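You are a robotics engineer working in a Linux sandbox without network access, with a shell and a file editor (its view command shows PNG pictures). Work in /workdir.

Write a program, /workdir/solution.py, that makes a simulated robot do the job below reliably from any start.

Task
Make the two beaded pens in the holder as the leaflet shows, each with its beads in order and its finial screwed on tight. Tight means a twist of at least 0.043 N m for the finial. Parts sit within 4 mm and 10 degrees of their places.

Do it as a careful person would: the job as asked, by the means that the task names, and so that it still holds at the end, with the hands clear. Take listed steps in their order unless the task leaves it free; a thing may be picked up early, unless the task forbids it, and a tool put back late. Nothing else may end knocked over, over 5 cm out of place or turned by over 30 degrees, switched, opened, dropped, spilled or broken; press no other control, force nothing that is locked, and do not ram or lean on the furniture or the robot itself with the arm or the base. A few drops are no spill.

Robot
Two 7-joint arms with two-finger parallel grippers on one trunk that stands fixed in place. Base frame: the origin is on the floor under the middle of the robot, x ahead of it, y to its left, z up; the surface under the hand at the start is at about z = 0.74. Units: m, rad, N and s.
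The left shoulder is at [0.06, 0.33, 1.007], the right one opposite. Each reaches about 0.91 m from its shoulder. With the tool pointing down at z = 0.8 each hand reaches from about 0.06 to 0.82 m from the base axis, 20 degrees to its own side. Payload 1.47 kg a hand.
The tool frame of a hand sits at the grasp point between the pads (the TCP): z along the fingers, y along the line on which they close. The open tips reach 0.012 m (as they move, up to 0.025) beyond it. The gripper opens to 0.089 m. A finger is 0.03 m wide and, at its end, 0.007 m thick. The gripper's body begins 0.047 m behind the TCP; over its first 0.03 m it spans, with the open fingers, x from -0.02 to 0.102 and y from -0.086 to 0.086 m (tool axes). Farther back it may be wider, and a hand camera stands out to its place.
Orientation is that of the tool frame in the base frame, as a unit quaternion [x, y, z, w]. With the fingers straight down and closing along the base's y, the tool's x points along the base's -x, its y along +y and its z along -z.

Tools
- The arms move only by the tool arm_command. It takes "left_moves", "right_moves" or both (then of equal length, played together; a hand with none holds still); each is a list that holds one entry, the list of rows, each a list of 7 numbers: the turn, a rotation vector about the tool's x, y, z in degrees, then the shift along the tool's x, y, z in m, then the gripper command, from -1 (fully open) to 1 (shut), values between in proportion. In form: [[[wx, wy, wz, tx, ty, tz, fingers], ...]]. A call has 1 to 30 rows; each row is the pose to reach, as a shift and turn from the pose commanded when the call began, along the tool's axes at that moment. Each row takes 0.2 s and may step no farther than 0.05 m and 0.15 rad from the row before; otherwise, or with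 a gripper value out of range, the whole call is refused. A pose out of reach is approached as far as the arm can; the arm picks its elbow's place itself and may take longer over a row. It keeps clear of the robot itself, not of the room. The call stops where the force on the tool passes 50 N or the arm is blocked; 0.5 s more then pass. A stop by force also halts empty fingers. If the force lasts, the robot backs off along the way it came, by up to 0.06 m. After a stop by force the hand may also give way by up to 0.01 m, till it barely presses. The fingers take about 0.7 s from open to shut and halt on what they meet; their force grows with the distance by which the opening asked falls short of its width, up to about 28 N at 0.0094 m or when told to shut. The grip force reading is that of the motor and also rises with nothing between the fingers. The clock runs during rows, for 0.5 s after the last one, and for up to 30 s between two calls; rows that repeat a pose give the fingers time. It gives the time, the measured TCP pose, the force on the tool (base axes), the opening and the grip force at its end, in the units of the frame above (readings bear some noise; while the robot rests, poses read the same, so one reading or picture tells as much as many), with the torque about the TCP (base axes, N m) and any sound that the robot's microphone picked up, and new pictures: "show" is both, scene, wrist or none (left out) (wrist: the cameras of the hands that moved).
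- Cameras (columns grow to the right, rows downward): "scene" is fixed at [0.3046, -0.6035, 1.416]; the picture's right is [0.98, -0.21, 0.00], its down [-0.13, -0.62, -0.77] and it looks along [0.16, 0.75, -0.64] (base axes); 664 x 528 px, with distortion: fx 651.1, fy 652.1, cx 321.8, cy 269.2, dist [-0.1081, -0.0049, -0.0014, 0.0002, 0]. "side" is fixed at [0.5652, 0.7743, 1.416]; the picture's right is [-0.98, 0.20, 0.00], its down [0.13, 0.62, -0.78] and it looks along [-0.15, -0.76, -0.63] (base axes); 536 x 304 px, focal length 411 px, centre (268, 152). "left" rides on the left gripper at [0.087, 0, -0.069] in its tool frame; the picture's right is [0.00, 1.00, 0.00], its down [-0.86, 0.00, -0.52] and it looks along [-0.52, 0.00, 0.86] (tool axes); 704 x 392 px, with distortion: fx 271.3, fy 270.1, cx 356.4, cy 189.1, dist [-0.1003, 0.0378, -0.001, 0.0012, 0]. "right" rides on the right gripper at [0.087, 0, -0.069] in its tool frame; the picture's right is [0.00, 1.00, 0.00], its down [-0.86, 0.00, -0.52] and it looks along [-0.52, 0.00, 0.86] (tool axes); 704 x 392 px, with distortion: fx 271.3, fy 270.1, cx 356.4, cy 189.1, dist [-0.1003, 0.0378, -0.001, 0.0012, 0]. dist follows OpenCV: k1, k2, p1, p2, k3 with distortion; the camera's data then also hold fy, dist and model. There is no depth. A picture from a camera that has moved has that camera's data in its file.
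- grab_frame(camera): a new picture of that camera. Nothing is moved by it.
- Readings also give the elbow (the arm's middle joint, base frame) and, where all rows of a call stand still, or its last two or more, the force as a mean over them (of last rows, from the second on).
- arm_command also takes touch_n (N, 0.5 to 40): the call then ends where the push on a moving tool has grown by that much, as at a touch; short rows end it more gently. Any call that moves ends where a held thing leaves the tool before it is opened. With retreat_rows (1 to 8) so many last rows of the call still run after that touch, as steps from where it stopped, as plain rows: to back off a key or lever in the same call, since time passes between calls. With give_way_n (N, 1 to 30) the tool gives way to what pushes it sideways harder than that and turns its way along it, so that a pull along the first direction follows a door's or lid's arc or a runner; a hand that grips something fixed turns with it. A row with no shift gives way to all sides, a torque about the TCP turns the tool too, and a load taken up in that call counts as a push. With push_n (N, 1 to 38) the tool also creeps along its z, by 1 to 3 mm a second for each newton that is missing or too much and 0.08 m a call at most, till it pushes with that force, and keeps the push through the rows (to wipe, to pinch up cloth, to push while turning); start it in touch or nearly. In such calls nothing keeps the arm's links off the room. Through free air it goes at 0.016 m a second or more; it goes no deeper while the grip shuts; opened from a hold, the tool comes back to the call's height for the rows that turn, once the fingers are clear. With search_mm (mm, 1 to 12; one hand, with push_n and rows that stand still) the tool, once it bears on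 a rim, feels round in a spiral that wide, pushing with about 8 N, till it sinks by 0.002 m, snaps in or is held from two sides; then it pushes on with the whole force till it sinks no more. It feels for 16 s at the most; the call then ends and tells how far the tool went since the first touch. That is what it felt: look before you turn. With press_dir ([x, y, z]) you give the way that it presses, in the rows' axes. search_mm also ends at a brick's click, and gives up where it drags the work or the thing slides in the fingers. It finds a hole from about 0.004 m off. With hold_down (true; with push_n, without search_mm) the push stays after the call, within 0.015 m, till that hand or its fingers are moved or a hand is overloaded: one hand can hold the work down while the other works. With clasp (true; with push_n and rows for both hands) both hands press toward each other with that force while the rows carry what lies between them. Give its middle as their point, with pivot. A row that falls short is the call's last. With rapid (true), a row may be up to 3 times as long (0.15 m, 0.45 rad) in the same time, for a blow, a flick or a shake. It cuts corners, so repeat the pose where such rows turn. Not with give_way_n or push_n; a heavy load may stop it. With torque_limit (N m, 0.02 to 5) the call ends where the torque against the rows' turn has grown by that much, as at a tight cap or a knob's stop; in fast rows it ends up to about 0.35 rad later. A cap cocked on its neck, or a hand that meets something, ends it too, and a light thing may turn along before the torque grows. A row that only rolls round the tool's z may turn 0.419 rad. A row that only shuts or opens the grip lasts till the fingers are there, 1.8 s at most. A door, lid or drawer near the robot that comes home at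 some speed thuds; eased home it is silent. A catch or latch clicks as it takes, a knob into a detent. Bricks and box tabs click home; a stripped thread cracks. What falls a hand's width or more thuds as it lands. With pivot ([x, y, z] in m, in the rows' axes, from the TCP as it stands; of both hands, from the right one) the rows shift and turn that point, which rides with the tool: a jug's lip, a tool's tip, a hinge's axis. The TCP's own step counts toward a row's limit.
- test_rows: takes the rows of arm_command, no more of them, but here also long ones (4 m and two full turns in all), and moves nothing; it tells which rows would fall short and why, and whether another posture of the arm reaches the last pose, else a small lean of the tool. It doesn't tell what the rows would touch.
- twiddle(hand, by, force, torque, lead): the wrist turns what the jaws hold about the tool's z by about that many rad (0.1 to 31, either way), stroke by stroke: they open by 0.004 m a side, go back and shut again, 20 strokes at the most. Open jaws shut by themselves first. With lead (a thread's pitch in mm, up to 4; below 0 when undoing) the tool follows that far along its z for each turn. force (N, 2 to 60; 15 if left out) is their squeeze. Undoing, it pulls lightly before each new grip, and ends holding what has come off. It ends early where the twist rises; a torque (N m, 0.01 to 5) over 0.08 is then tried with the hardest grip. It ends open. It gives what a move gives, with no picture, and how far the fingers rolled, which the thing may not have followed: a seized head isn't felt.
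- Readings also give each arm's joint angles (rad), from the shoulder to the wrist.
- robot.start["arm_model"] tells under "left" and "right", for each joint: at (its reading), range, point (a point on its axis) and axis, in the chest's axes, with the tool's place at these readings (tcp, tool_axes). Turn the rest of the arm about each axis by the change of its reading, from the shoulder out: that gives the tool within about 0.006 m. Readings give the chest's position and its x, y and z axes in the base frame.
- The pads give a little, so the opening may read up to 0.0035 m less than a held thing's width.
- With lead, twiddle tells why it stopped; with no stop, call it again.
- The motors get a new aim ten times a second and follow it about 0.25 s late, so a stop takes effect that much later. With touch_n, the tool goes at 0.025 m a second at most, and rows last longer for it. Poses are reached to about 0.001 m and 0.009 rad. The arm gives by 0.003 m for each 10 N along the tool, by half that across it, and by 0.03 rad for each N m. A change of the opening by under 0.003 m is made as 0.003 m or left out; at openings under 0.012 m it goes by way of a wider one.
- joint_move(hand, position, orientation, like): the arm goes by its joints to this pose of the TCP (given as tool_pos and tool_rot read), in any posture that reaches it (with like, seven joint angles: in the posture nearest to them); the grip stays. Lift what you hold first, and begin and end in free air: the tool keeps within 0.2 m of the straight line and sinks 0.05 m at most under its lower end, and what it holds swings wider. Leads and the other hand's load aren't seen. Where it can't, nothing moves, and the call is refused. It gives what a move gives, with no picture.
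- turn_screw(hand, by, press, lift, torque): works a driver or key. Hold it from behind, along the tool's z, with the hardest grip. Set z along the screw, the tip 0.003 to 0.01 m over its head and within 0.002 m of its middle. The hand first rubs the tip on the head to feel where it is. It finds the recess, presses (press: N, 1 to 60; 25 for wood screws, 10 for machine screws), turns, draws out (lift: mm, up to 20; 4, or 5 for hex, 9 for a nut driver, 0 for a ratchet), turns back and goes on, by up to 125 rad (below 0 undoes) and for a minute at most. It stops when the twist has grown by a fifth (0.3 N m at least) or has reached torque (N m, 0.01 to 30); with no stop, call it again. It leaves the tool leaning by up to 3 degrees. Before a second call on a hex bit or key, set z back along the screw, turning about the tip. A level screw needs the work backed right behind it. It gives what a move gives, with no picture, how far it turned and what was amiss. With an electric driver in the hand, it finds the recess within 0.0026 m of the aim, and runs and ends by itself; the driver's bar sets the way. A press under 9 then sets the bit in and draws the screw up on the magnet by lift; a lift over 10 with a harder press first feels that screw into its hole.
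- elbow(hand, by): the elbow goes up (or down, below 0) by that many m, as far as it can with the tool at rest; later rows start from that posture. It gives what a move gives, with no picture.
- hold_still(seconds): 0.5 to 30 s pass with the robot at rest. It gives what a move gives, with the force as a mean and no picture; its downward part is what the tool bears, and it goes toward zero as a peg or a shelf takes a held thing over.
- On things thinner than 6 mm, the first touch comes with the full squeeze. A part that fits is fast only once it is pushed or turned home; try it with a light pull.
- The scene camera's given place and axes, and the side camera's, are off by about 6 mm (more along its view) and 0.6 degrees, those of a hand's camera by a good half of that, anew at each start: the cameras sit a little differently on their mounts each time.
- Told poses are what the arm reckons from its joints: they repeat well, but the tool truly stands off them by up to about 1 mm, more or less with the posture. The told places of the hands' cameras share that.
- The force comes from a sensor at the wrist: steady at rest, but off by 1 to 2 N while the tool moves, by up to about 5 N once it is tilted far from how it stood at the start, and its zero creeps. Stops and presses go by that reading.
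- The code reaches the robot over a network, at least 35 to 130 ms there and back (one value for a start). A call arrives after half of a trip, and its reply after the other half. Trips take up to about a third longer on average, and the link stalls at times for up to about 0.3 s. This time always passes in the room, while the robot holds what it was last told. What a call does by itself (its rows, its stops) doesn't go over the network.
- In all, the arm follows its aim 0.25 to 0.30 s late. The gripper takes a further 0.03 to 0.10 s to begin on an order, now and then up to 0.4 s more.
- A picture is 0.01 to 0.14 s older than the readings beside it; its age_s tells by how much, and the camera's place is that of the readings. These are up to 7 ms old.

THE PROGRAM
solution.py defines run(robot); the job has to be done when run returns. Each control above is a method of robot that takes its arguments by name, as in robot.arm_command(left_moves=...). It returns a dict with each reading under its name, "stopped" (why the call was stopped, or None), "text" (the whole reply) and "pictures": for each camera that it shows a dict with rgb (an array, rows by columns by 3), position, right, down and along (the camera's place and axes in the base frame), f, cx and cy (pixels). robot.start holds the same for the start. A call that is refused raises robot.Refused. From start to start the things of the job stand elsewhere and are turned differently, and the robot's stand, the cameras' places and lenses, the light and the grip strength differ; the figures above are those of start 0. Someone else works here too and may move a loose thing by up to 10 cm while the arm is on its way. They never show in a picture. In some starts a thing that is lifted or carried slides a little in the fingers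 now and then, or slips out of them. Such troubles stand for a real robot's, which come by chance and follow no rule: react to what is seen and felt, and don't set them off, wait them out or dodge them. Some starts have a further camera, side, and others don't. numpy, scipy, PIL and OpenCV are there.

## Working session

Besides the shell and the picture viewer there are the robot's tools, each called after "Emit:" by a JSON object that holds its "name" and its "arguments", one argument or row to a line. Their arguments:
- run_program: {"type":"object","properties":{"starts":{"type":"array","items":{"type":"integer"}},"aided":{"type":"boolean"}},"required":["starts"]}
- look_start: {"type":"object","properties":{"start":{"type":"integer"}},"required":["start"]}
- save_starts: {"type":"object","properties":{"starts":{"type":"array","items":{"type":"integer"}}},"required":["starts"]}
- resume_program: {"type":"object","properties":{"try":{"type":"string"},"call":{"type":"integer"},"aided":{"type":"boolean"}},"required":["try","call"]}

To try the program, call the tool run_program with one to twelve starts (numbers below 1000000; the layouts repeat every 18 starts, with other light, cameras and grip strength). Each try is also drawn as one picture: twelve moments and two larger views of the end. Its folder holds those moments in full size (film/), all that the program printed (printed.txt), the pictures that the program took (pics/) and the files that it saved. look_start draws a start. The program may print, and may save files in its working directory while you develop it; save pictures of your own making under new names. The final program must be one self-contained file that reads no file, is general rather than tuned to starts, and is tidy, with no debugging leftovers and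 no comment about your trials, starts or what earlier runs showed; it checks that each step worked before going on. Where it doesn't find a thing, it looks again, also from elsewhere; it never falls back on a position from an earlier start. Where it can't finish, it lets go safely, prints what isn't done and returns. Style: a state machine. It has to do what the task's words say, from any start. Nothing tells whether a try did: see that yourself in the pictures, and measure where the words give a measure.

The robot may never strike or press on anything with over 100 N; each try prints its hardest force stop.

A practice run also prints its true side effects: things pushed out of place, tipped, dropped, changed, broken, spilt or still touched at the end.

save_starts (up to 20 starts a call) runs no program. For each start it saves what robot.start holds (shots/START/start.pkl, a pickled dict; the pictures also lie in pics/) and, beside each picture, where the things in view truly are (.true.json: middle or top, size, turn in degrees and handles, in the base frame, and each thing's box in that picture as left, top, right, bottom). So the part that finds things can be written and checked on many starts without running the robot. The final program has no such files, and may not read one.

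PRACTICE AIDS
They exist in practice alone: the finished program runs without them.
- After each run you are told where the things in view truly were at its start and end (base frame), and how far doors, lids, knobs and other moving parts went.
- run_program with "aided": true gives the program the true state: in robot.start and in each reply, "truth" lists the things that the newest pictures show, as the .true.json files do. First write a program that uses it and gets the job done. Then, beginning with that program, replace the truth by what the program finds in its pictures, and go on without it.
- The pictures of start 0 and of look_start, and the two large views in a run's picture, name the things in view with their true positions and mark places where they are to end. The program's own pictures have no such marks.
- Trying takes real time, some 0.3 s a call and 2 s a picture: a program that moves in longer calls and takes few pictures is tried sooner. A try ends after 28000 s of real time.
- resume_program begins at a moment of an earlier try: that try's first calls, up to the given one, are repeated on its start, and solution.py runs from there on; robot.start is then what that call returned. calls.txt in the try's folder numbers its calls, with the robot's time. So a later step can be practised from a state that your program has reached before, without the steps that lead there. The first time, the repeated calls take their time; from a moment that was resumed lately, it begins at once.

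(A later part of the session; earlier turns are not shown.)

```bash
cd /workdir && cat src/f_seeing.py src/f_seeing2.py
```

```text
# ---------------------------------------------------------------- seeing the parts

# Colours as (log red/green, log blue/green), against a neutral grey.
TINTS = {"red": (1.04, -0.06), "pink": (0.66, 0.30), "purple": (0.45, 0.74), "blue": (-0.77, 0.44), "teal": (-1.02, -0.03),
         "green": (-0.68, -0.81), "yellow": (0.17, -1.25), "orange": (0.55, -0.79)}
TABLE_TINT = np.array([-0.12, 0.09])
DOME, DOME_RISE = np.array([0.0062, 0.0062, 0.0046]), 0.0047


def tint_of(logs):
    return np.stack([logs[..., 0] - logs[..., 1], logs[..., 2] - logs[..., 1]], -1)


def likeness(colour, contrast):
    """From 0 to 1: how well a pixel fits a colour, given its log ratios to the table beside it."""
    tint, light = tint_of(contrast) + TABLE_TINT, contrast.mean(-1)
    if colour in TINTS:
        along = unit(TINTS[colour])
        depth, aside = tint @ along, np.abs(tint @ [-along[1], along[0]])
        return np.clip((depth - 0.15) / 0.2, 0, 1) * np.clip((0.4 - aside / np.maximum(depth, 0.01)) / 0.18, 0, 1)
    grey = np.clip((0.42 - np.linalg.norm(tint, axis=-1)) / 0.12, 0, 1)
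    warmth = contrast[..., 0] - contrast[..., 2]
    if colour == "chrome":
        wooden = np.clip((1.0 - np.linalg.norm(tint, axis=-1)) / 0.3, 0, 1) * np.clip((0.2 - np.abs(tint.sum(-1))) / 0.08, 0, 1)
        return np.maximum(grey, wooden) * np.clip((np.maximum(light, 0) + np.maximum(warmth, 0) - 0.03) / 0.13, 0, 1)
    if colour == "black":
        return grey * np.clip((-light - 0.35) / 0.4, 0, 1) * np.clip(1 + warmth / 0.15, 0, 1)
    return grey * np.clip((np.maximum(light, 0) + np.maximum(warmth, 0) - 0.04) / 0.2, 0, 1) * np.clip((light + 0.8) / 0.3, 0, 1)


def slopes_of(view):
    """The picture's slopes to the right and downward, relative to the local brightness."""
    if view.slopes is None:
        smooth = cv2.GaussianBlur(view.rgb, (0, 0), 0.7)
        level = cv2.GaussianBlur(view.rgb.mean(2), (0, 0), 5)[..., None] + 20
        view.slopes = [cv2.Sobel(smooth, cv2.CV_32F, dx, 1 - dx, scale=1 / 8) / level for dx in (1, 0)]
    return view.slopes


def sky_patch(view, pose):
    """The rim of the patch in which a finial mirrors what is above the table; the rest of it vanishes against the table."""
    normals = unit(view.pose.p - pose.p) + ring(1, 0)
    if FINIAL.is_upright(pose):
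        return pose.p + DOME_RISE * UP + DOME * unit(normals * DOME)
    points = pose.apply(FINIAL.points)
    return points[(normals @ points.T).argmax(1)]


class Outline:
    """A part's expected outline in a view; between the fingers it lies in the shade and shows little colour."""

    def __init__(self, view, part, pose, in_hand=False):
        self.view, self.colour, self.tinted = view, part.colour, part.colour in TINTS and not in_hand
        points = sky_patch(view, pose) if part.shape is FINIAL and not in_hand else pose.apply(part.shape.points)
        _, _, self.pixels, self.normals = loop_samples(view, points[silhouette(view, points)], 1.5, 1.0)
        middle = points.mean(0)
        self.middle = view.project(middle)
        self.flow = (view.project(middle + MM * np.eye(3)) - self.middle) / MM

    def edges(self, shifts):
        """For each shift of the part and each point of its outline: how strong the edge is, and whether it is in sight."""
        view = self.view
        pixels = self.pixels + (shifts @ self.flow)[:, None]
        right, down = (view.sample(pixels, slope) for slope in slopes_of(view))
        across = right * self.normals[:, :1] + down * self.normals[:, 1:]
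        along = down * self.normals[:, :1] - right * self.normals[:, 1:]
        if self.tinted:
            a, b = TINTS[self.colour]
            direction = np.exp(0.5 * np.array([a, 0, b]))
            direction = unit(direction - direction.mean())
            strength = -across @ direction - 0.5 * np.abs(along @ direction)
        else:
            weigh = np.array([[0.2, 0.2, 0.2], [0.9, 0, -0.9]]).T
            strength = np.linalg.norm(across @ weigh, axis=-1) - 0.7 * np.linalg.norm(along @ weigh, axis=-1)
        strength = np.maximum(strength - 0.002, 0)
        visible = view.sees(pixels)
        return visible * strength / (strength + 0.025), visible

    def closure(self):
        """The strength of the edges on the weaker half of the outline, which tells a small thing from a corner of a large one."""
        strength, visible = (values[0] for values in self.edges(np.zeros((1, 3))))
        sectors = [part.mean() for part in np.array_split(strength[visible], 8)] if visible.sum() >= 8 else [0.0]
        return float(np.mean(sorted(sectors)[:4]))

    def colouring(self, ground=None):
        """How well the inside has the part's colour, against the ground's pixels; None where either is hidden."""
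        view = self.view
        inner = np.vstack([self.middle + share * (self.pixels - self.middle) for share in (0.5, 0.7)])
        if ground is None:
            ground = np.vstack([self.pixels + reach * np.linalg.norm(self.flow, axis=0).max() * self.normals for reach in (0.008, 0.014)])
        inner, ground = inner[view.sees(inner)], ground[view.sees(ground)]
        if min(len(inner), len(ground)) < 10:
            return None
        share = likeness(self.colour, np.log(view.sample(inner) + 8) - np.median(np.log(view.sample(ground) + 8), 0)).mean()
        return min(float(share) / (0.6 if self.colour == "chrome" else 1), 1.0)


def settle(views, part, pose, axes, reach, turns=(0.0,), in_hand=False):
    """The pose near the given one whose outline fits best, and the strength of that outline from 0 to 1.

    The part is shifted along the axes, by up to reach, and turned about its middle."""
    middle = part.shape.middle
    step = max(reach / 6, 0.0006)
    turn_step = abs(turns[1] - turns[0]) if len(turns) > 1 else 0.0
    for _ in range(3):
        ticks = np.arange(-round(reach / step), round(reach / step) + 1) * step
        shifts = np.stack(np.meshgrid(*[ticks] * len(axes)), -1).reshape(-1, len(axes)) @ np.asarray(axes, float)
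        best = (-1.0, pose)
        for angle in turns:
            rot = about_z(angle) @ pose.r
            turned_pose = Pose(pose.apply(middle) - rot @ middle, rot)
            strength, seen = sum(np.mean(Outline(view, part, turned_pose, in_hand).edges(shifts), 2) for view in views)
            scores = strength / np.maximum(seen, 0.5)
            if scores.max() > best[0]:
                best = (float(scores.max()), turned_pose.shifted(shifts[scores.argmax()]))
        score, pose = best
        reach, step, turn_step = step, step / 3, turn_step / 3
        turns = turn_step * np.arange(-2, 3) if turn_step else (0.0,)
    return pose, score


def streak(view, start, end):
    """From 0 to 1: how clearly a rod lies between two points; None where that is hidden."""
    aside = unit(np.cross(end - start, view.pose.p - start))
    pixels = view.project(np.linspace(start, end, 32)[:, None] + np.linspace(-0.006, 0.006, 25)[:, None] * aside)
    visible = view.sees(pixels).all(1).reshape(4, 8).all(1)
    if not visible.any():
        return None
    profiles = np.log(view.sample(pixels) + 8).reshape(4, 8, 25, 3).mean(1)[visible]
    before, after = profiles[:, 7:-7] - profiles[:, 1:-13], profiles[:, 7:-7] - profiles[:, 13:-1]
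    ridge = np.where(before * after > 0, np.minimum(np.abs(before), np.abs(after)), 0).mean(2).max(1)
    return float(np.minimum(ridge / 0.1, 1).mean())


class TopView:
    """The table from above as some views show it: each cell's log ratios to the table round it."""
    CELL = 0.002

    def __init__(self, views, centre, half_x, half_y):
        self.grid = level_grid(centre, half_x, half_y, self.CELL, TABLE + 0.009)
        self.layers, self.grounds, self.weights = [], [], []
        for view in views:
            pixels = view.project(self.grid)
            toward = view.pose.p - self.grid
            distance = np.linalg.norm(toward, axis=2)
            steep = toward[..., 2] / distance
            visible = view.sees(pixels) & (steep > 0.5) & (toward @ view.pose.r[:, 2] < -0.4 * distance)
            if visible.sum() < 100:
                continue
            nearest = ndimage.distance_transform_edt(~visible, return_distances=False, return_indices=True)
            colours = view.sample(pixels, cv2.GaussianBlur(view.rgb, (0, 0), 0.7))
            ground = cv2.medianBlur(np.clip(colours[tuple(nearest)], 0, 255).round().astype(np.uint8), 23)
            ground = np.log(ground.astype(np.float32) + 8)
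            self.layers.append(np.log(colours + 8) - ground)
            self.grounds.append(ground[..., 1] - ground[..., 2])
            self.weights.append((visible * (0.25 * steep / distance) ** 2).astype(np.float32))

    def covers(self, point):
        return bool(np.all(point[:2] > self.grid[0, 0, :2]) and np.all(point[:2] < self.grid[-1, -1, :2]))

    def blend(self, maps):
        total = sum((values * weight for values, weight in zip(maps, self.weights)), np.zeros(self.grid.shape[:2]))
        return (total / (sum(self.weights) + 0.08)).astype(np.float32)

    def clutter(self):
        """Low blocks over the large patches that are much yellower than the table, such as paper or wood."""
        yellowness = self.blend(self.grounds)
        count, labels, stats, _ = cv2.connectedComponentsWithStats(np.uint8(yellowness > np.median(yellowness) + 0.36))
        blocks = []
        for label in range(1, count):
            if stats[label, cv2.CC_STAT_AREA] * self.CELL ** 2 > 0.035 ** 2:
                middle, size, angle = cv2.minAreaRect(self.grid[labels == label][:, :2].astype(np.float32))
                half = np.array(size) / 2 + 0.004
                blocks.append(Block(upright_pose(*middle, TABLE, angle * DEG), [*-half, 0], [*half, 0.01], 0.01))
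        return blocks

    def peaks(self, match, apart):
        cells = 2 * round(apart / self.CELL) + 1
        rows, columns = np.nonzero((match == ndimage.maximum_filter(match, cells)) & (match > 0.08))
        return [(rows[i], columns[i]) for i in np.argsort(-match[rows, columns])[:40]]

    def spots(self, part):
        """Poses at which the part may lie, the likeliest first."""
        evidence = self.blend([likeness(part.colour, contrast) for contrast in self.layers])
        offsets = level_grid([0, 0], 0.0401, 0.0401, self.CELL, 0.0)

        def matched(beyond):
            inside, around = beyond < 0, (beyond > 0.003) & (beyond < 0.009)
            return cv2.filter2D(evidence, -1, (inside / inside.sum() - around / around.sum()).astype(np.float32))

        if part.shape is not BARREL:
            radius = 0.005 if part.shape is FINIAL else part.shape.width / 2
            match = matched(np.linalg.norm(offsets, axis=2) - radius)
            drop = np.array([0, 0, part.shape.height / 2 - 0.009])
            return [Pose(self.grid[at] + drop) for at in self.peaks(match, 0.008)]
        directions = np.arange(24) * 7.5 * DEG
        matches = np.array([matched((np.abs(offsets @ about_z(direction))[..., :2] - [0.033, 0.0055]).max(2)) for direction in directions])
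        found = [(self.grid[at], directions[matches[(slice(None), *at)].argmax()]) for at in self.peaks(matches.max(0), 0.03)]
        return [lying_pose(*middle + 0.033 * heading(direction) - 0.0035 * UP, direction) for middle, direction in found]


@dataclass
class Sighting:
    pose: Pose
    outline: float
    colour: float
    mark: float       # a bead's hole, a pen's rod or a finial's glint

    @property
    def score(self):
        return self.outline * self.colour * (0.5 + 0.5 * self.mark)


def hole_darkness(view, part, pose):
    """How much darker the hole's mouth is than the face round it, from 0 to 1; None where it is hidden or turned away."""
    facing = unit(view.pose.p - pose.p) @ pose.r[:, 2]
    end = -1 if facing < 0 or part.shape is FINIAL else 1
    top = part.shape.height / 2
    mouth, face = (view.project(pose.apply(ring(radius, end * z, 12))) for radius, z in ((0.0008, top - 0.001), (0.0046, top)))
    if end * facing < 0.45 or not view.sees(np.vstack([mouth, face])).all():
        return None
    inside, around = (np.log(view.sample(pixels).max(1) + 8) for pixels in (mouth, face))
    return float(np.clip((np.percentile(around, 30) - inside.mean()) / 0.3, 0, 1))


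def stripes(view, pose):
    """From 0 to 1: how nearly the reflections on a lying finial run along its axis; None where it is hidden."""
    side = unit(np.cross(pose.r[:, 2], view.pose.p - pose.p))
    angles = np.linspace(-1, 1, 15)[:, None]
    girth = FINIAL.radius * (np.cos(angles) * np.cross(side, pose.r[:, 2]) + np.sin(angles) * side)
    pixels = view.project(pose.apply(np.linspace(-0.006, 0.002, 8)[:, None] * UP)[:, None] + girth)
    if not view.sees(pixels).all():
        return None
    logs = np.log(view.sample(pixels) + 8)
    return float(np.clip(2 * logs.mean(0).var(0).sum() / (logs.var((0, 1)).sum() + 0.001) - 1, 0, 1))


def glint(view, pose):
    """From 0 to 1: how clearly a finial's dome shows a highlight; None where it is hidden."""
    rim = view.project(sky_patch(view, pose))
    inner, outer = (rim.mean(0) + np.array(shares)[:, None, None] * (rim - rim.mean(0)) for shares in ((0.2, 0.45, 0.7, 0.9), (1.6,)))
    if not view.sees(inner).all():
        return None
    inside, around = (np.log(view.sample(pixels).mean(-1) + 8) for pixels in (inner, outer))
    return float(np.clip((inside.max() - max(np.percentile(inside, 40), np.percentile(around, 75)) - 0.05) / 0.25, 0, 1))


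def best_views(views, point, count):
    """The views that show a point nearest and most nearly from above."""
    def worth(view):
        toward = view.pose.p - point
        if toward @ view.pose.r[:, 2] > -0.4 * np.linalg.norm(toward):
            return 0
        return view.sees(view.project(point + ring(0.008, 0, 8))).mean() ** 2 * toward[2] ** 2 / np.linalg.norm(toward) ** 3
    return [view for view in sorted(views, key=worth, reverse=True)[:count] if worth(view) > 0.3]


def mean_of(values, otherwise):
    values = [value for value in values if value is not None]
    return float(np.mean(values)) if values else otherwise


def mark_of(view, part, pose):
    if part.shape is BARREL:
        return streak(view, pose.apply([0, 0, 0.014]), pose.apply([0, 0, 0.062]))
    if part.shape is FINIAL and pose.r[2, 2] > -0.5:
        return glint(view, pose) if FINIAL.is_upright(pose) else stripes(view, pose)
    return hole_darkness(view, part, pose)


def sight(views, part, pose, turns=(0.0,)):
    """Fits a part that lies near a pose; None where no view shows it."""
    pose, _ = settle(views, part, pose, np.eye(3)[:2], 0.0036, turns)
    outlines = [Outline(view, part, pose) for view in views]
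    colour = mean_of([outline.colouring() for outline in outlines], None)
    if colour is None:
        return None
    return Sighting(pose, mean_of([outline.closure() for outline in outlines], 0), colour,
                    mean_of([mark_of(view, part, pose) for view in views], 0.4))


def best_of(sightings):
    return max(filter(None, sightings), key=lambda sighting: sighting.score, default=None)


def examine(views, part, pose):
    """The best sighting near a pose; a pen is tried both ways round, and a part that has fallen every way up."""
    shape = part.shape
    views = best_views(views, pose.apply(shape.middle), 6 if part.upset else 3)
    if not views:
        return None
    if shape is BARREL:
        turns = np.arange(-2, 3) * 3 * DEG
        first = sight(views, part, pose, turns)
        return first and best_of([first, sight(views, part, Pose(first.pose.apply([0, 0, -0.067]), about_z(math.pi) @ first.pose.r), turns)])
    upright = sight(views, part, part.resting(pose), np.arange(0, shape.period - 0.01, 10 * DEG) if shape.period else (0.0,))
    if not (part.upset and upright):
        return upright
    best = best_of([upright] + [sight(views, part, shape.tipped(upright.pose.p, tilt * DEG, direction * DEG))
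                                for tilt in shape.tilts for direction in (range(0, 360, 15) if tilt < 180 else [0])])
    return best_of(sight(views, part, Pose(best.pose.p, about_z(angle * DEG) @ best.pose.r)) for angle in (0, -5, 5))


# Least scores of a sighting: where the part was, where it has gone from there, and where that is not known.
STILL_THERE, TURNED_UP, BEYOND_DOUBT = 0.15, 0.28, 0.5


class Eyes:
    """Keeps the bench's knowledge up to date from the hands' pictures."""

    def __init__(self, bench):
        self.bench = bench
        self.mirages = []        # places that seemed to hold a part until they were looked at closely

    def mask(self, view):
        bench = self.bench
        view.hide(bench.holder.apply(HOLDER_BOX), 1)
        hide_leaflet(view, bench.leaflet)
        for part in bench.parts:
            if part.mounted:
                view.hide(bench.seat(part).apply(part.shape.points), 4)
        return view

    def survey(self, views):
        top = TopView([self.mask(view) for view in views], [0.56, -0.02], 0.3, 0.52)
        self.bench.fixtures += top.clutter()
        self.update(views, top, least=0.08)

    def scan(self, view, centre, reach, tolerance=0.0):
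        """Looks over the table round a point; gives the loose parts that it shows."""
        return self.update([self.mask(view)], TopView([view], centre, reach, reach), tolerance=tolerance)

    def update(self, views, top, least=TURNED_UP, tolerance=0.0):
        loose = sorted(self.bench.loose(), key=lambda part: (part.shape is FINIAL, part.shape is not BARREL))
        seen = {}
        for part in loose:
            if part.pose is not None and top.covers(part.pose.apply(part.shape.middle)):
                sighting = examine(views, part, part.pose)
                if sighting and sighting.score >= STILL_THERE and self.is_free(part, sighting.pose, seen):
                    seen[part] = sighting
                elif sighting:
                    part.certainty = 0.0
        for part in sorted((part for part in loose if part not in seen), key=lambda part: part.certainty > 0):
            spots = (pose for pose in top.spots(part) if self.is_free(part, pose, seen) and
                     all(np.linalg.norm(pose.p - mirage) > 0.006 for mirage in self.mirages))
            best = best_of(examine(views, part, pose) for pose in islice(spots, 5))
            if best and best.score >= (BEYOND_DOUBT if part.certainty > 0 else least):
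                if part.certainty == 0 or np.linalg.norm(best.pose.p - part.pose.p) < 0.13:
                    seen[part] = best
        for part, sighting in seen.items():
            part.certainty = max(part.certainty, sighting.score)
            if part.pose is None or np.linalg.norm(sighting.pose.p - part.pose.p) > tolerance:
                part.pose = sighting.pose
        return set(seen)

    def is_free(self, part, pose, seen):
        """Whether nothing else is known at that place; colourless parts are not looked for on the holder's shiny feet."""
        middle = pose.apply(part.shape.middle)
        taken = Obstacles(self.bench.fixtures, [other.balls(sighting.pose) for other, sighting in seen.items()])
        low = middle if part.colour in TINTS else np.array([middle[0], middle[1], TABLE + 0.002])
        return taken.gap_to_balls(balls_at(low, 0.002 if part.colour in TINTS else 0.004)) > 0

    def in_hand(self, view, part, held):
        """The part's pose in the tool's frame, after it may have slid between the fingers."""
        pose = view.tool @ held
        if part.shape is BARREL:
            return view.tool.inverse() @ pose.shifted(self.pen_slide(view, pose))
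        fitted, strength = settle([view], part, pose, [view.tool.r[:, 2]], 0.006, in_hand=True)
        return view.tool.inverse() @ fitted if strength > 0.3 else held

    def pen_slide(self, view, pose):
        """How far a held pen's lower end stands from where it should, from the edge at which its barrel tapers."""
        inward = unit((view.pose.p - pose.p) * [1, 1, 0])
        edge = pose.apply([0, 0, -BARREL_LENGTH]) + inward * BARREL.width / 2
        points = edge + np.linspace(-0.002, 0.002, 5)[:, None] * view.tool.r[:, 1]
        pixels = view.project(points)
        flow = (view.project(points + MM * inward) - pixels) / MM
        offsets, steepness = steepest_fall(view, view.rgb[..., 2] - 0.55 * view.rgb[..., 1], pixels, unit(flow), 10)
        return inward * np.median(offsets / np.linalg.norm(flow, axis=1)) if np.median(steepness) > 2 else np.zeros(3)

    def on_rod(self, view, part, holder):
        """Fits a bead at its seat: its pose, and the strength of its outline."""
        return settle([view], part, self.bench.seat(part, holder), np.eye(3)[:2], 0.003)

    def rod_top(self, view, part, mouth, holder):
        """A pen leans in its hole; the topmost bead shows which way."""
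        pen = self.bench.pen(part.side)
        below = pen[pen.index(part) - 1]
        if below.shape is BARREL:
            return mouth
        pose, strength = self.on_rod(view, below, holder)
        return np.array([pose.p[0], pose.p[1], mouth[2]]) if strength > 0.25 else mouth

    def pen_follows(self, before, after, part, holder):
        """Whether the beads rose with the hand between two views."""
        beads = self.bench.pen(part.side)[2:-1]
        points = np.linspace(self.bench.seat(beads[0], holder).p, self.bench.seat(beads[-1], holder).p, 40)
        points = points + 0.007 * unit((before.pose.p - points) * [1, 1, 0])
        points = points[:, None] + np.linspace(-0.004, 0.004, 5)[:, None] * before.tool.r[:, 1]
        first = tint_of(np.log(before.sample(before.project(points)) + 8))
        shares = np.linspace(-0.3, 1.3, 17)
        changes = [tint_of(np.log(after.sample(after.project(points + share * (after.pose.p - before.pose.p))) + 8)) - first
                   for share in shares]
        return shares[np.argmin([np.abs(change).mean() for change in changes])] > 0.65

    def is_mounted(self, view, part, holder):
        """A barrel must show up to the height of its seat and no higher; a finial must cover the last bead's top."""
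        ground = view.project(level_grid(holder.p, 0.25, 0.3, 0.02, TABLE).reshape(-1, 3))
        ground = ground[view.sees(ground)]
        seat = self.bench.seat(part, holder).p
        near = unit((view.pose.p - seat) * [1, 1, 0])

        def shown(colour, points):
            return likeness(colour, np.log(view.sample(view.project(points)) + 8) - np.median(np.log(view.sample(ground) + 8), 0)).mean()

        if part.shape is BARREL:
            below, above = (seat + BARREL.width / 2 * near + np.linspace(*span, 9)[:, None] * UP for span in ((-0.022, -0.006), (0.01, 0.018)))
            return shown(part.colour, below) > 0.5 > shown(part.colour, above)
        if part.shape is FINIAL:
            bead = self.bench.pen(part.side)[-2]
            pose, strength = self.on_rod(view, bead, holder)
            face = pose.p + ring(0.0038, bead.shape.height / 2)
            return strength > 0.2 and shown(bead.colour, face) < 0.5
        pose, strength = self.on_rod(view, part, holder)
        return strength > 0.25 and (Outline(view, part, pose).colouring(ground) or 0) > 0.35
```

```bash
cd /workdir && cat src/h_job.py; cat build.sh x_common.py x7.py x8.py
```

```text
# ---------------------------------------------------------------- the job

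FINIAL_PITCH = 0.0008
FIRST_TURN = 1.2                       # made before the fingers first let go of a finial
RUN_DOWN_TORQUE, FINAL_TORQUE = 0.08, 0.1
LEAST_ROLL, MOST_ROLL = 24, 75         # a finial meets its stop after about six turns
MOST_TRIES, MOST_SETBACKS = 16, 14     # for one part
SURVEY_TARGETS = {"left": [(0.40, 0.27), (0.64, 0.27), (0.64, 0.05), (0.40, 0.05)],
                  "right": [(0.40, -0.36), (0.66, -0.36), (0.64, -0.14), (0.40, -0.14)]}
# Views of the holder that fix a camera's mount: roll of the wrist, distance, pitch, and the holder's place in the picture.
CALIBRATION_VIEWS = [(-125, 0.17, 0, (0, -0.05)), (-60, 0.26, 0, (0.35, -0.15)), (10, 0.17, 10, (-0.2, -0.05)),
                     (70, 0.24, 15, (-0.3, -0.2)), (130, 0.19, -10, (0.2, -0.1))]
# Offsets at which a part is tried in turn, away from the hand's camera and across.
FEELING = 0.002 * np.array([(0, 0), (1, 0), (-1, 0), (0, 0), (0, 1), (0, -1), (2, 0), (-2, 0), (1, 1), (-1, -1), (1, -1), (-1, 1)])


class State(Enum):
    FIND_HOLDER = auto()
    CALIBRATE = auto()
    CHOOSE = auto()
    SEARCH = auto()
    LOCATE = auto()
    PICK = auto()
    SET_ASIDE = auto()
    ALIGN = auto()
    INSERT = auto()
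    THREAD = auto()
    START_FINIAL = auto()
    TIGHTEN = auto()
    VERIFY = auto()
    RECOVER = auto()
    FINISH = auto()
    DONE = auto()


class Job:
    """A state machine; each state is the method of its name and gives the next state."""

    def __init__(self, robot):
        self.robot = robot
        self.arms = [Arm(robot, "left"), Arm(robot, "right")]
        self.bench = Bench()
        self.planner = Planner(self.bench, self.arms)
        self.eyes = Eyes(self.bench)
        self.surveyed = False
        self.setbacks = 0
        self.arm = self.arms[1]  # the arm at work; the other one is parked
        self.part = None         # the part being dealt with
        self.doubted = None      # where a part seemed to have vanished from under the hand
        self.grasp = None        # how it was taken
        self.held = None         # its pose in the tool's frame
        self.aside = None        # where it is to be put down instead of being mounted
        self.target = None       # the stance that has it at the mouth of its hole, or at its rod's top
        self.misses = 0          # how often it has failed to enter there
        self.way_out = None      # the stance to go back to while the hand is close to things
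        self.rolled = 0.0        # how far a finial has been screwed on
        self.tight = False

    def run(self):
        state = State.FIND_HOLDER
        while state is not State.DONE:
            try:
                state = getattr(self, state.name.lower())()
            except (Trouble, self.robot.Refused) as trouble:
                print(f"{self.part or 'survey'}, {state.name.lower().replace('_', ' ')}: {trouble}")
                self.setbacks += 1
                if state is State.FINISH:
                    state = State.DONE
                else:
                    state = State.RECOVER if self.setbacks <= MOST_SETBACKS else State.FINISH
        undone = [str(part) for part in self.bench.loose()]
        print("Not done: " + ", ".join(undone) if undone else "Both pens are made.")

    # -- shared moves

    def park(self):
        arm = self.arm
        arm.travel(Stance(np.array([0.32, -0.48 * arm.side, 1.03]), -100 * DEG * arm.side), self.bench.obstacles(), LOOKING_OPENING)

    def use(self, arm):
        if arm is not self.arm:
            self.park()
        self.arm = arm

    def look_at(self, target, distance, **options):
        """A hand camera's view of a point, or None where no hand can get one."""
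        for arm, stance in self.planner.viewpoints(target, distance, self.arm, **options):
            self.use(arm)
            arm.travel(stance, self.bench.obstacles(), LOOKING_OPENING)
            return arm.look()
        return None

    def holds_part(self):
        return abs(self.arm.opening - self.part.shape.width) < 0.003

    def check_grip(self):
        if not self.holds_part():
            raise Trouble(f"the fingers stand at {self.arm.opening / MM:.1f} mm")

    def let_go(self, slack=0.012):
        self.arm.set_opening(self.part.shape.width + slack)
        self.arm.load, self.held = np.zeros((0, 4)), None

    def back_out(self):
        way_out, self.way_out = self.way_out, None
        if way_out is not None:
            self.arm.move(way_out)

    def lose(self, below):
        """The part is somewhere on the table, probably near a point."""
        self.part.pose, self.part.certainty = self.part.resting(Pose(below)), 0.0

    def missed(self, complaint):
        self.back_out()
        self.misses += 1
        if self.misses == len(FEELING):
            raise Trouble(complaint)
        return State.ALIGN

    def twist(self, angle, torque):
        """Screws the finial on; True where it has met that torque."""
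        arm = self.arm
        arm.read(self.robot.twiddle(hand=arm.name, by=angle, force=20, torque=torque, lead=FINIAL_PITCH / MM))
        arm.aim, arm.asked_opening = arm.pose, arm.opening
        arm.load, self.held = np.zeros((0, 4)), None
        self.rolled += arm.reply["fingers rolled"]
        if arm.opening < FINIAL.width + 0.002:
            raise Trouble("the fingers no longer find it")
        return "twist" in (arm.stopped or "")

    # -- states

    def find_holder(self):
        start = self.robot.start
        views = [View(start["pictures"]["scene"])]
        views += [with_hand(View(start["pictures"][arm.name]), start[arm.name + "_grip_width"]) for arm in self.arms]
        holder, agreement = find_holder(views)
        for y in (-0.3, -0.15, 0.0):
            if agreement > 0.3 and not self.setbacks:
                break
            self.use(self.arms[1])
            self.arm.travel(Stance(np.array([0.42, y, 1.03]), 0.0, -15 * DEG), Obstacles(), LOOKING_OPENING)
            views.append(self.arm.look())
            holder, agreement = find_holder(views)
        self.bench.set_fixtures(holder, find_leaflet(views, holder))
        return State.CALIBRATE

    def calibrate(self):
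        """Each hand looks over its side of the table, and at the holder from several sides."""
        bench, views = self.bench, []
        for arm in self.arms:
            self.use(arm)
            wide = [self.look_at(np.array([x, y, TABLE + 0.07]), 0.21, arms=[arm]) for x, y in SURVEY_TARGETS[arm.name]]
            offset = bench.holder.p - arm.kinematics.shoulder
            facing = math.atan2(offset[1], offset[0]) + math.pi
            close = []
            for roll, distance, pitch, aside in CALIBRATION_VIEWS:
                stance = viewing(bench.holder.apply(HOLDER_HEIGHT * UP), facing - arm.side * roll * DEG, pitch * DEG, distance, aside)
                stance = arm.drawn_in(stance, TABLE)
                if arm.way_down(stance, bench.obstacles(), Bulk(LOOKING_OPENING)):
                    arm.travel(stance, bench.obstacles(), LOOKING_OPENING)
                    close.append(arm.look())
            if len(close) < 3:
                raise Trouble("the holder cannot be looked at closely")
            arm.holder, arm.mount, share = fit_holder(close, find_holder(close)[0], np.zeros(6))
            if share < 0.7:
                raise Trouble("the holder is not seen well enough")
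            for view in filter(None, wide + close):
                view.set_mount(arm.mount)
                views.append(with_hand(view, LOOKING_OPENING))
            bench.set_fixtures(arm.holder, bench.leaflet)
        bench.set_fixtures(bench.holder, find_leaflet(views, bench.holder))
        self.eyes.survey(views)
        self.surveyed, self.setbacks = True, 0
        return State.CHOOSE

    def choose(self):
        """Doubtful parts are looked at first, and those that the standing pens would hem in are moved; then the leaflet's order holds."""
        loose = self.bench.loose()
        if not loose:
            return State.FINISH
        early = []
        if loose[0].shape is BARREL:
            early = chain((part for part in loose if part.certainty < TURNED_UP and part.tries < 2),
                          (part for part in loose if part.tries < 4 and self.planner.hemmed_in(part)))
        self.part = next(iter(early), loose[0])
        self.part.tries += 1
        self.target, self.misses, self.rolled, self.tight = None, 0, 0.0, False
        if self.part.tries > MOST_TRIES:
            return State.FINISH
        return State.LOCATE if self.part.certainty > 0 else State.SEARCH

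    def search(self):
        """Looks over the table, beginning where the part was last."""
        part = self.part
        last = np.append((part.pose or self.bench.holder).p[:2], TABLE + 0.07)
        places = level_grid([0.62, 0.02], 0.28, 0.49, 0.14, last[2]).reshape(-1, 3)
        for place in [last, *sorted(places, key=lambda place: np.linalg.norm(place - last))]:
            view = self.look_at(place, 0.18)
            if view and part in self.eyes.scan(view, place, 0.15):
                return State.LOCATE
        self.eyes.mirages.clear()
        part.tries += MOST_TRIES // 3
        raise Trouble("it is nowhere to be seen")

    def locate(self):
        part = self.part
        before, middle = part.pose, part.pose.apply(part.shape.middle)
        view = self.look_at(middle, 0.2, turned_by=(0, 1.2, -1.2)[self.setbacks % 3])
        if view is None:
            raise Trouble("no hand can get a view of it")
        if part not in self.eyes.scan(view, middle, 0.12):
            if not part.confirmed:
                self.eyes.mirages.append(before.p)
            part.certainty, part.confirmed = 0.0, False
            return State.CHOOSE
        part.confirmed = np.linalg.norm(part.pose.p - before.p) < 0.025
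        part.certainty = max(part.certainty, TURNED_UP)
        return State.PICK if part.confirmed else State.CHOOSE

    def pick(self):
        part, bench = self.part, self.bench
        if part is not bench.loose()[0] and not self.planner.hemmed_in(part):
            return State.CHOOSE
        grasp, self.aside = self.planner.way_to_take(part, part is bench.loose()[0], self.arm)
        self.use(grasp.arm)
        arm, pose = grasp.arm, part.pose
        arm.travel(grasp.above, bench.obstacles(), grasp.opening)
        self.eyes.scan(arm.look(), pose.apply(part.shape.middle), 0.07, tolerance=0.0045 if part.shape is BARREL else 0.003)
        vanished, part.certainty = part.certainty == 0, max(part.certainty, STILL_THERE)
        if vanished and (self.doubted is None or np.linalg.norm(self.doubted - pose.p) > 0.004):
            self.doubted = pose.p
            return State.CHOOSE
        if part.pose is not pose or grasp.gap(bench.obstacles(without=[part])) < 0.0005:
            return State.CHOOSE
        self.grasp, self.way_out = grasp, grasp.above
        self.planner.fumbled.append(grasp.stance)
        if not (arm.move(grasp.stance.toward(grasp.above, 0.35), touch_n=5) and arm.move(grasp.stance, stride=0.002, touch_n=4)):
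            if arm.pose.p[2] > grasp.stance.p[2] + 0.002:
                raise Trouble("the fingers met something")
            arm.move(arm.stance.shifted(0.001 * UP))
        held = gripped(arm.pose.inverse() @ pose)
        arm.set_opening(0)
        self.check_grip()
        self.held, arm.load = held, part.balls(held)
        self.back_out()
        self.check_grip()
        return State.SET_ASIDE if self.aside else State.ALIGN

    def set_aside(self):
        arm, part, there = self.arm, self.part, self.aside
        self.target = None
        arm.travel(there.above, self.bench.obstacles(without=[part]))
        self.check_grip()
        self.way_out = there.above
        arm.move(there.stance.toward(there.above, 0.3))
        arm.move(there.stance, stride=0.002, touch_n=3)
        part.pose = part.resting(there.stance.pose @ self.held)
        self.let_go()
        self.back_out()
        return State.CHOOSE

    def align(self):
        arm, part = self.arm, self.part
        stance = self.planner.delivery(part, arm, self.held)
        if stance is None:
            raise Trouble("it cannot be brought to its place")
        arm.travel(stance, self.bench.obstacles(without=[part]))
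        self.check_grip()
        view = arm.look()
        held = self.eyes.in_hand(view, part, self.held)
        mouth = self.planner.mouth(part, arm)
        if part.shape is not BARREL:
            mouth = self.eyes.rod_top(view, part, mouth, arm.holder)
        aim = mouth + about_z(stance.yaw) @ [*FEELING[self.misses], 0]
        self.target = Stance.placing(held.apply(entering_end(part)), aim, stance.yaw, stance.pitch)
        self.way_out = self.target.shifted(HOVER * UP)
        return {BARREL.name: State.INSERT, FINIAL.name: State.START_FINIAL}.get(part.shape.name, State.THREAD)

    def insert(self):
        arm, target = self.arm, self.target
        arm.move(target.shifted(0.008 * UP))
        arm.move(target.shifted(-PEN_ENTRY * UP), stride=0.002, touch_n=6)
        if arm.pose.p[2] > target.p[2] - PEN_CAUGHT:
            return self.missed("it does not go into the hole")
        self.let_go(0.018)
        self.way_out = arm.stance.shifted(-0.06 * arm.aim.r[:, 2])
        self.back_out()
        return State.VERIFY

    def thread(self):
        arm, target = self.arm, self.target
        arm.move(target.shifted(0.005 * UP))
        if not arm.move(target.shifted(-0.009 * UP), stride=0.001, touch_n=2.5):
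            return self.missed("it does not go onto the rod")
        arm.move(target.shifted(-self.planner.depth(self.part) * UP), stride=0.004, touch_n=4)
        self.let_go()
        self.back_out()
        return State.VERIFY

    def start_finial(self):
        """The finial is set on the rod, turned a little and lifted: where its thread has taken, the pen comes along."""
        arm = self.arm
        arm.move(self.target.shifted(0.003 * UP))
        if arm.move(self.target.shifted(-0.007 * UP), stride=0.001, touch_n=2):
            return self.missed("it does not meet the rod")
        low = arm.stance
        started = Stance.placing(self.held.p, low.pose.apply(self.held.p), low.yaw - FIRST_TURN)
        arm.move(started)
        before = arm.look()
        arm.move(started.shifted(0.014 * UP), stride=0.004)
        if not self.eyes.pen_follows(before, arm.look(), self.part, arm.holder):
            return self.missed("it does not take on the rod")
        arm.move(started.shifted(0.003 * UP), stride=0.004, touch_n=3)
        arm.move(started, stride=0.001, touch_n=3)
        self.target, self.rolled = low, FIRST_TURN
        return State.TIGHTEN

    def tighten(self):
        arm = self.arm
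        if self.held is None:
            arm.travel(self.target.shifted(HOVER * UP), self.bench.obstacles(without=[self.part]), FINIAL.width + 0.01)
        self.way_out = self.target.shifted(HOVER * UP)
        while not self.tight:
            if self.rolled > MOST_ROLL:
                self.rolled = LEAST_ROLL
                raise Trouble("it does not get tight")
            if self.held is None:
                arm.move(self.target.shifted(-min(self.rolled / (2 * math.pi), 6) * FINIAL_PITCH * UP))
            if self.twist(14, RUN_DOWN_TORQUE) and self.twist(2, FINAL_TORQUE):
                if self.rolled < LEAST_ROLL:
                    raise Trouble("it jams on the thread")
                self.tight = True
        self.way_out = arm.stance.shifted(0.025 * UP)
        self.back_out()
        return State.VERIFY

    def verify(self):
        arm, part = self.arm, self.part
        seat = self.bench.seat(part, arm.holder).p
        part.pose, part.certainty = self.bench.seat(part), 0.0
        if not self.eyes.is_mounted(arm.look(), part, arm.holder):
            view = self.look_at(seat, 0.16, arms=[arm], pitches=(0, -10), turned_by=1.0)
            if view is None or not self.eyes.is_mounted(view, part, arm.holder):
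                self.lose(seat)
                self.target = None
                raise Trouble("it is not in its place")
        if part.shape is FINIAL and not self.tight:
            return State.TIGHTEN
        part.mounted, self.setbacks = True, 0
        self.planner.fumbled.clear()
        return State.CHOOSE

    def recover(self):
        """Gets clear of things; a part still held is put back where it was taken."""
        arm = self.arm
        if not self.surveyed:
            return State.FIND_HOLDER
        if self.held is not None:
            arm.set_opening(0)
            if self.holds_part():
                self.back_out()
                self.aside = self.grasp
                return State.SET_ASIDE
            self.lose(arm.pose.apply(self.held.p))
        if self.way_out is not None:
            self.let_go()
        arm.load, self.held = np.zeros((0, 4)), None
        self.back_out()
        return State.VERIFY if self.target is not None else State.CHOOSE

    def finish(self):
        """Whatever is still held is lowered until it touches, and let go."""
        arm = self.arm
        if self.held is not None:
            above = arm.stance
            arm.move(above.shifted((self.grasp.stance.p[2] - above.p[2]) * UP), stride=0.005, touch_n=3)
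            self.let_go()
            self.way_out = above
        self.back_out()
        self.park()
        return State.DONE


def run(robot):
    Job(robot).run()
#!/bin/bash
# usage: build.sh extra files
cat src/[a-y]_*.py "$@" > solution.py


import pickle
LOG=[]
def keep(view,tag,**k):
    LOG.append(dict(tag=tag,rgb=view.rgb.astype(np.uint8),told=(view.told.p,view.told.r),pose=(view.pose.p,view.pose.r),focal=view.focal,centre=view.centre,dist=view.dist,hidden=view.hidden>0,**k))
    return view
def dump(): pickle.dump(LOG,open('log.pkl','wb'))
class Spy:
    """wraps the robot, keeps the truth"""
    def __init__(s,r):
        s._r=r; s.start=r.start; s.Refused=r.Refused; s.truth={}; s.clock=0; s.calls=0; s.note(r.start)
    def note(s,rep):
        s.clock=rep.get('clock',s.clock)
        if rep.get('truth'):
            s.latest=rep['truth']
            for t in rep['truth']:
                if t['name']!='finial': s.truth[t['name']]=t
    def __getattr__(s,n):
        def f(**k):
            if n=='joint_move': print('   [joint_move]',np.round(k['like'],2))
            rep=getattr(s._r,n)(**k); s.calls+=1; s.note(rep); s.last=rep
            if rep.get('stopped') and 'as was asked' not in rep['stopped'] and 'asked for' not in rep['stopped']: print('   [%s stopped: %s]'%(n,rep['stopped'][:150]))
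            return rep
        return f
def mm(v): return np.round(np.asarray(v)*1000,1)
def true_pose(t):
    c=np.array(t['centre'],float); n=t['name']
    if 'pen' in n:
        if t['tilt']<20: return Pose(c+UP*0.0045,about_z(t['yaw']*DEG))
        d=(t['yaw']+180)*DEG; p=c+heading(d)*0.0045
        return lying_pose(p[0],p[1],c[2]+0.0005,d)
    yaw=t['yaw']+(45 if 'cube' in n else 90 if 'hexagon' in n else 0)
    H={'cube':14,'round':14,'disc':8,'hexagon':15}.get(n.split()[1] if ' ' in n else '',15)*MM
    if abs(c[2]-TABLE-H/2)<0.001: c[2]=TABLE+H/2
    return Pose(c,about_z(yaw*DEG))
def true_name(p):
    return 'finial' if p.shape is FINIAL else f'{p.colour} pen barrel' if p.shape is BARREL else f'{p.colour} {p.shape.name} bead'
def set_truth(bench,T):
    fins=sorted([t for t in T if t['name']=='finial'],key=lambda t:t['centre'][1])
    for p in bench.parts:
        p.pose=true_pose(fins.pop(0) if p.shape is FINIAL else [t for t in T if t['name']==true_name(p)][0])


# ---- dev wrapper
_look=Arm.look
def look(s):
    v=_look(s)
    keep(v,STATE[0],arm=s.name,part=JOB.part and JOB.bench.parts.index(JOB.part),truth=getattr(ROBOT,'latest',None),opening=s.opening,tool=(s.pose.p,s.pose.r),clock=ROBOT.clock,
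         held=JOB.held and (JOB.held.p.copy(),JOB.held.r),holder=s.holder and (s.holder.p,s.holder.r),mounted=[p.mounted for p in JOB.bench.parts],
         poses=[p.pose and (p.pose.p,p.pose.r) for p in JOB.bench.parts],cert=[p.certainty for p in JOB.bench.parts],mount=s.mount,leaflet=(JOB.bench.leaflet.p,JOB.bench.leaflet.r) if JOB.bench.holder else None)
    LOG[-1]['rgb']=cv2.imencode('.png',LOG[-1]['rgb'])[1]; LOG[-1]['hidden']=np.packbits(LOG[-1]['hidden'])
    return v
Arm.look=look
STATE=['']
def _wrap(name):
    f=getattr(Job,name)
    def g(s):
        STATE[0]=name; print('#',name,s.part,s.arm.name,round(ROBOT.clock),'pic',len(LOG),'call',ROBOT.calls); return f(s)
    setattr(Job,name,g)
for _s in State:
    if _s is not State.DONE: _wrap(_s.name.lower())
_update=Eyes.update
def update(s,views,top,**k):
    old={p:(p.pose,p.certainty) for p in s.bench.parts}; seen=_update(s,views,top,**k)
    for p,(q,c) in old.items():
        if q is None:
            if p.certainty<0.35: print('weak',p,round(p.certainty,2))
        elif np.linalg.norm(p.pose.p-q.p)>0.004: print('moved',p,mm(p.pose.p-q.p).round()[:2],round(p.certainty,2),STATE[0])
        elif c>0 and p.certainty==0: print('gone',p,STATE[0])
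    return seen
Eyes.update=update
_inhand=Eyes.in_hand
def in_hand(s,v,p,h):
    n=_inhand(s,v,p,h)
    if np.linalg.norm(n.p-h.p)>0.002: print('slid',p,mm(n.p-h.p))
    return n
Eyes.in_hand=in_hand
_missed=Job.missed
def missed(s,c):
    print('miss',s.misses,s.part,c[7:]); return _missed(s,c)
Job.missed=missed
_twist=Job.twist
def twist(s,a,t):
    r=_twist(s,a,t); print('#  twist',round(s.rolled,1),r,s.arm.stopped,mm(s.arm.opening),s.arm.torque); return r
Job.twist=twist
def run(robot):
    global ROBOT,JOB
    ROBOT=Spy(robot)
    JOB=Job(ROBOT)
    import io,contextlib,traceback
    o=io.StringIO()
    try:
        with contextlib.redirect_stdout(o):
            try: (main if 'main' in globals() else Job.run)(JOB)
            except Exception: print(traceback.format_exc()[-700:])
    finally:
        dump(); open('out.txt','w').write(o.getvalue())
        print(' | '.join(l[:120] for l in o.getvalue().split('\n') if l and not l.startswith(('#','   [joint')))[:1500])


def main(J):
    """drop experiment"""
    import random
    rng=np.random.default_rng(int(abs(ROBOT.start['right_tool_pos'][0])*1e4))
    J.find_holder(); J.calibrate()
    b=J.bench
    def tr(part,near):
        c=[t for t in ROBOT.latest if t['name']==true_name(part)]
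        c.sort(key=lambda t:np.linalg.norm(np.array(t['centre'])-near)); return c[0] if c else None
    for k,part in enumerate(b.parts[2:]):
        try:
            J.part=part
            if part.certainty==0 or J.locate() is not State.PICK: continue
            g=next(J.planner.grasps(part,part.pose,b.obstacles(without=[part]),True,J.arm),None)
            if g is None: continue
            J.use(g.arm); arm=g.arm
            arm.travel(g.above,b.obstacles(),g.opening); arm.move(g.stance,stride=0.004,touch_n=4); arm.set_opening(0); J.check_grip()
            held=gripped(arm.pose.inverse()@part.pose); arm.load=part.balls(held); arm.move(g.above)
            ob=b.obstacles(without=[part])
            spots=level_grid([0.5,-0.03],0.12,0.3,0.02,TABLE+0.008).reshape(-1,3)
            spots=[s for s in spots if arm.side*s[1]<0.1]
            spot=max(spots,key=lambda s:min(np.linalg.norm(s-p.pose.p) for p in b.parts if p is not part and p.pose)+min(0,ob.gap_to_balls(balls_at(s,0))-0.05)*3+rng.random()*0.01)
            tipped=(k+int(rng.random()*2))%2
            off=spot-arm.kinematics.shoulder; yaw=math.atan2(off[1],off[0])+math.pi+rng.uniform(-1,1)
            h=rng.uniform(0.08,0.25) if not tipped else 0.08
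            st=Stance.placing(held.p,spot+h*UP,yaw,rng.uniform(-55,-35)*DEG if tipped else 0)
            a=rng.uniform(0,6.3); d=heading(a)*0.035
            arm.travel(st.shifted(-d*3),ob)
            arm.follow([st.shifted(d*i).pose for i in (-2,-1,0,1)] ,opening=None) if False else None
            steps=[arm.aim.inverse()@st.shifted(d*i).pose for i in (-2,-1,0,1,2)]
            rows=[[*map(float,rotvec(s.r)/DEG),*map(float,s.p),f] for s,f in zip(steps,(1,0.3,0.3,0.3,0.3))]
            arm.read(ROBOT.arm_command(**{arm.name+'_moves':[rows]})); arm.aim=arm.pose; arm.asked_opening=0.031; arm.load=np.zeros((0,4))
            part.pose=part.resting(Pose(spot)); STATE[0]='dropped'
            J.look_at(spot+0.06*UP,0.22); t=tr(part,spot)
            print(part.colour,part.shape.name,'T' if tipped else 'N',round(h,2),t and (mm(np.array(t['centre'])-spot).round().tolist(),t['tilt'],t['yaw']))
            if t is None: part.certainty=0; continue
            c=np.array(t['centre']); part.pose=Pose(c)
            if 15<t['tilt']<165:
                STATE[0]='tipped'
                J.look_at(c,0.2)
                for tb in (0,2,-2): J.look_at(c,0.15,pitches=(-5,10),turned_by=tb)
        except Trouble as e:
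            print('trouble',part,e); J.arm.set_opening(0.03); J.arm.load=np.zeros((0,4))
```

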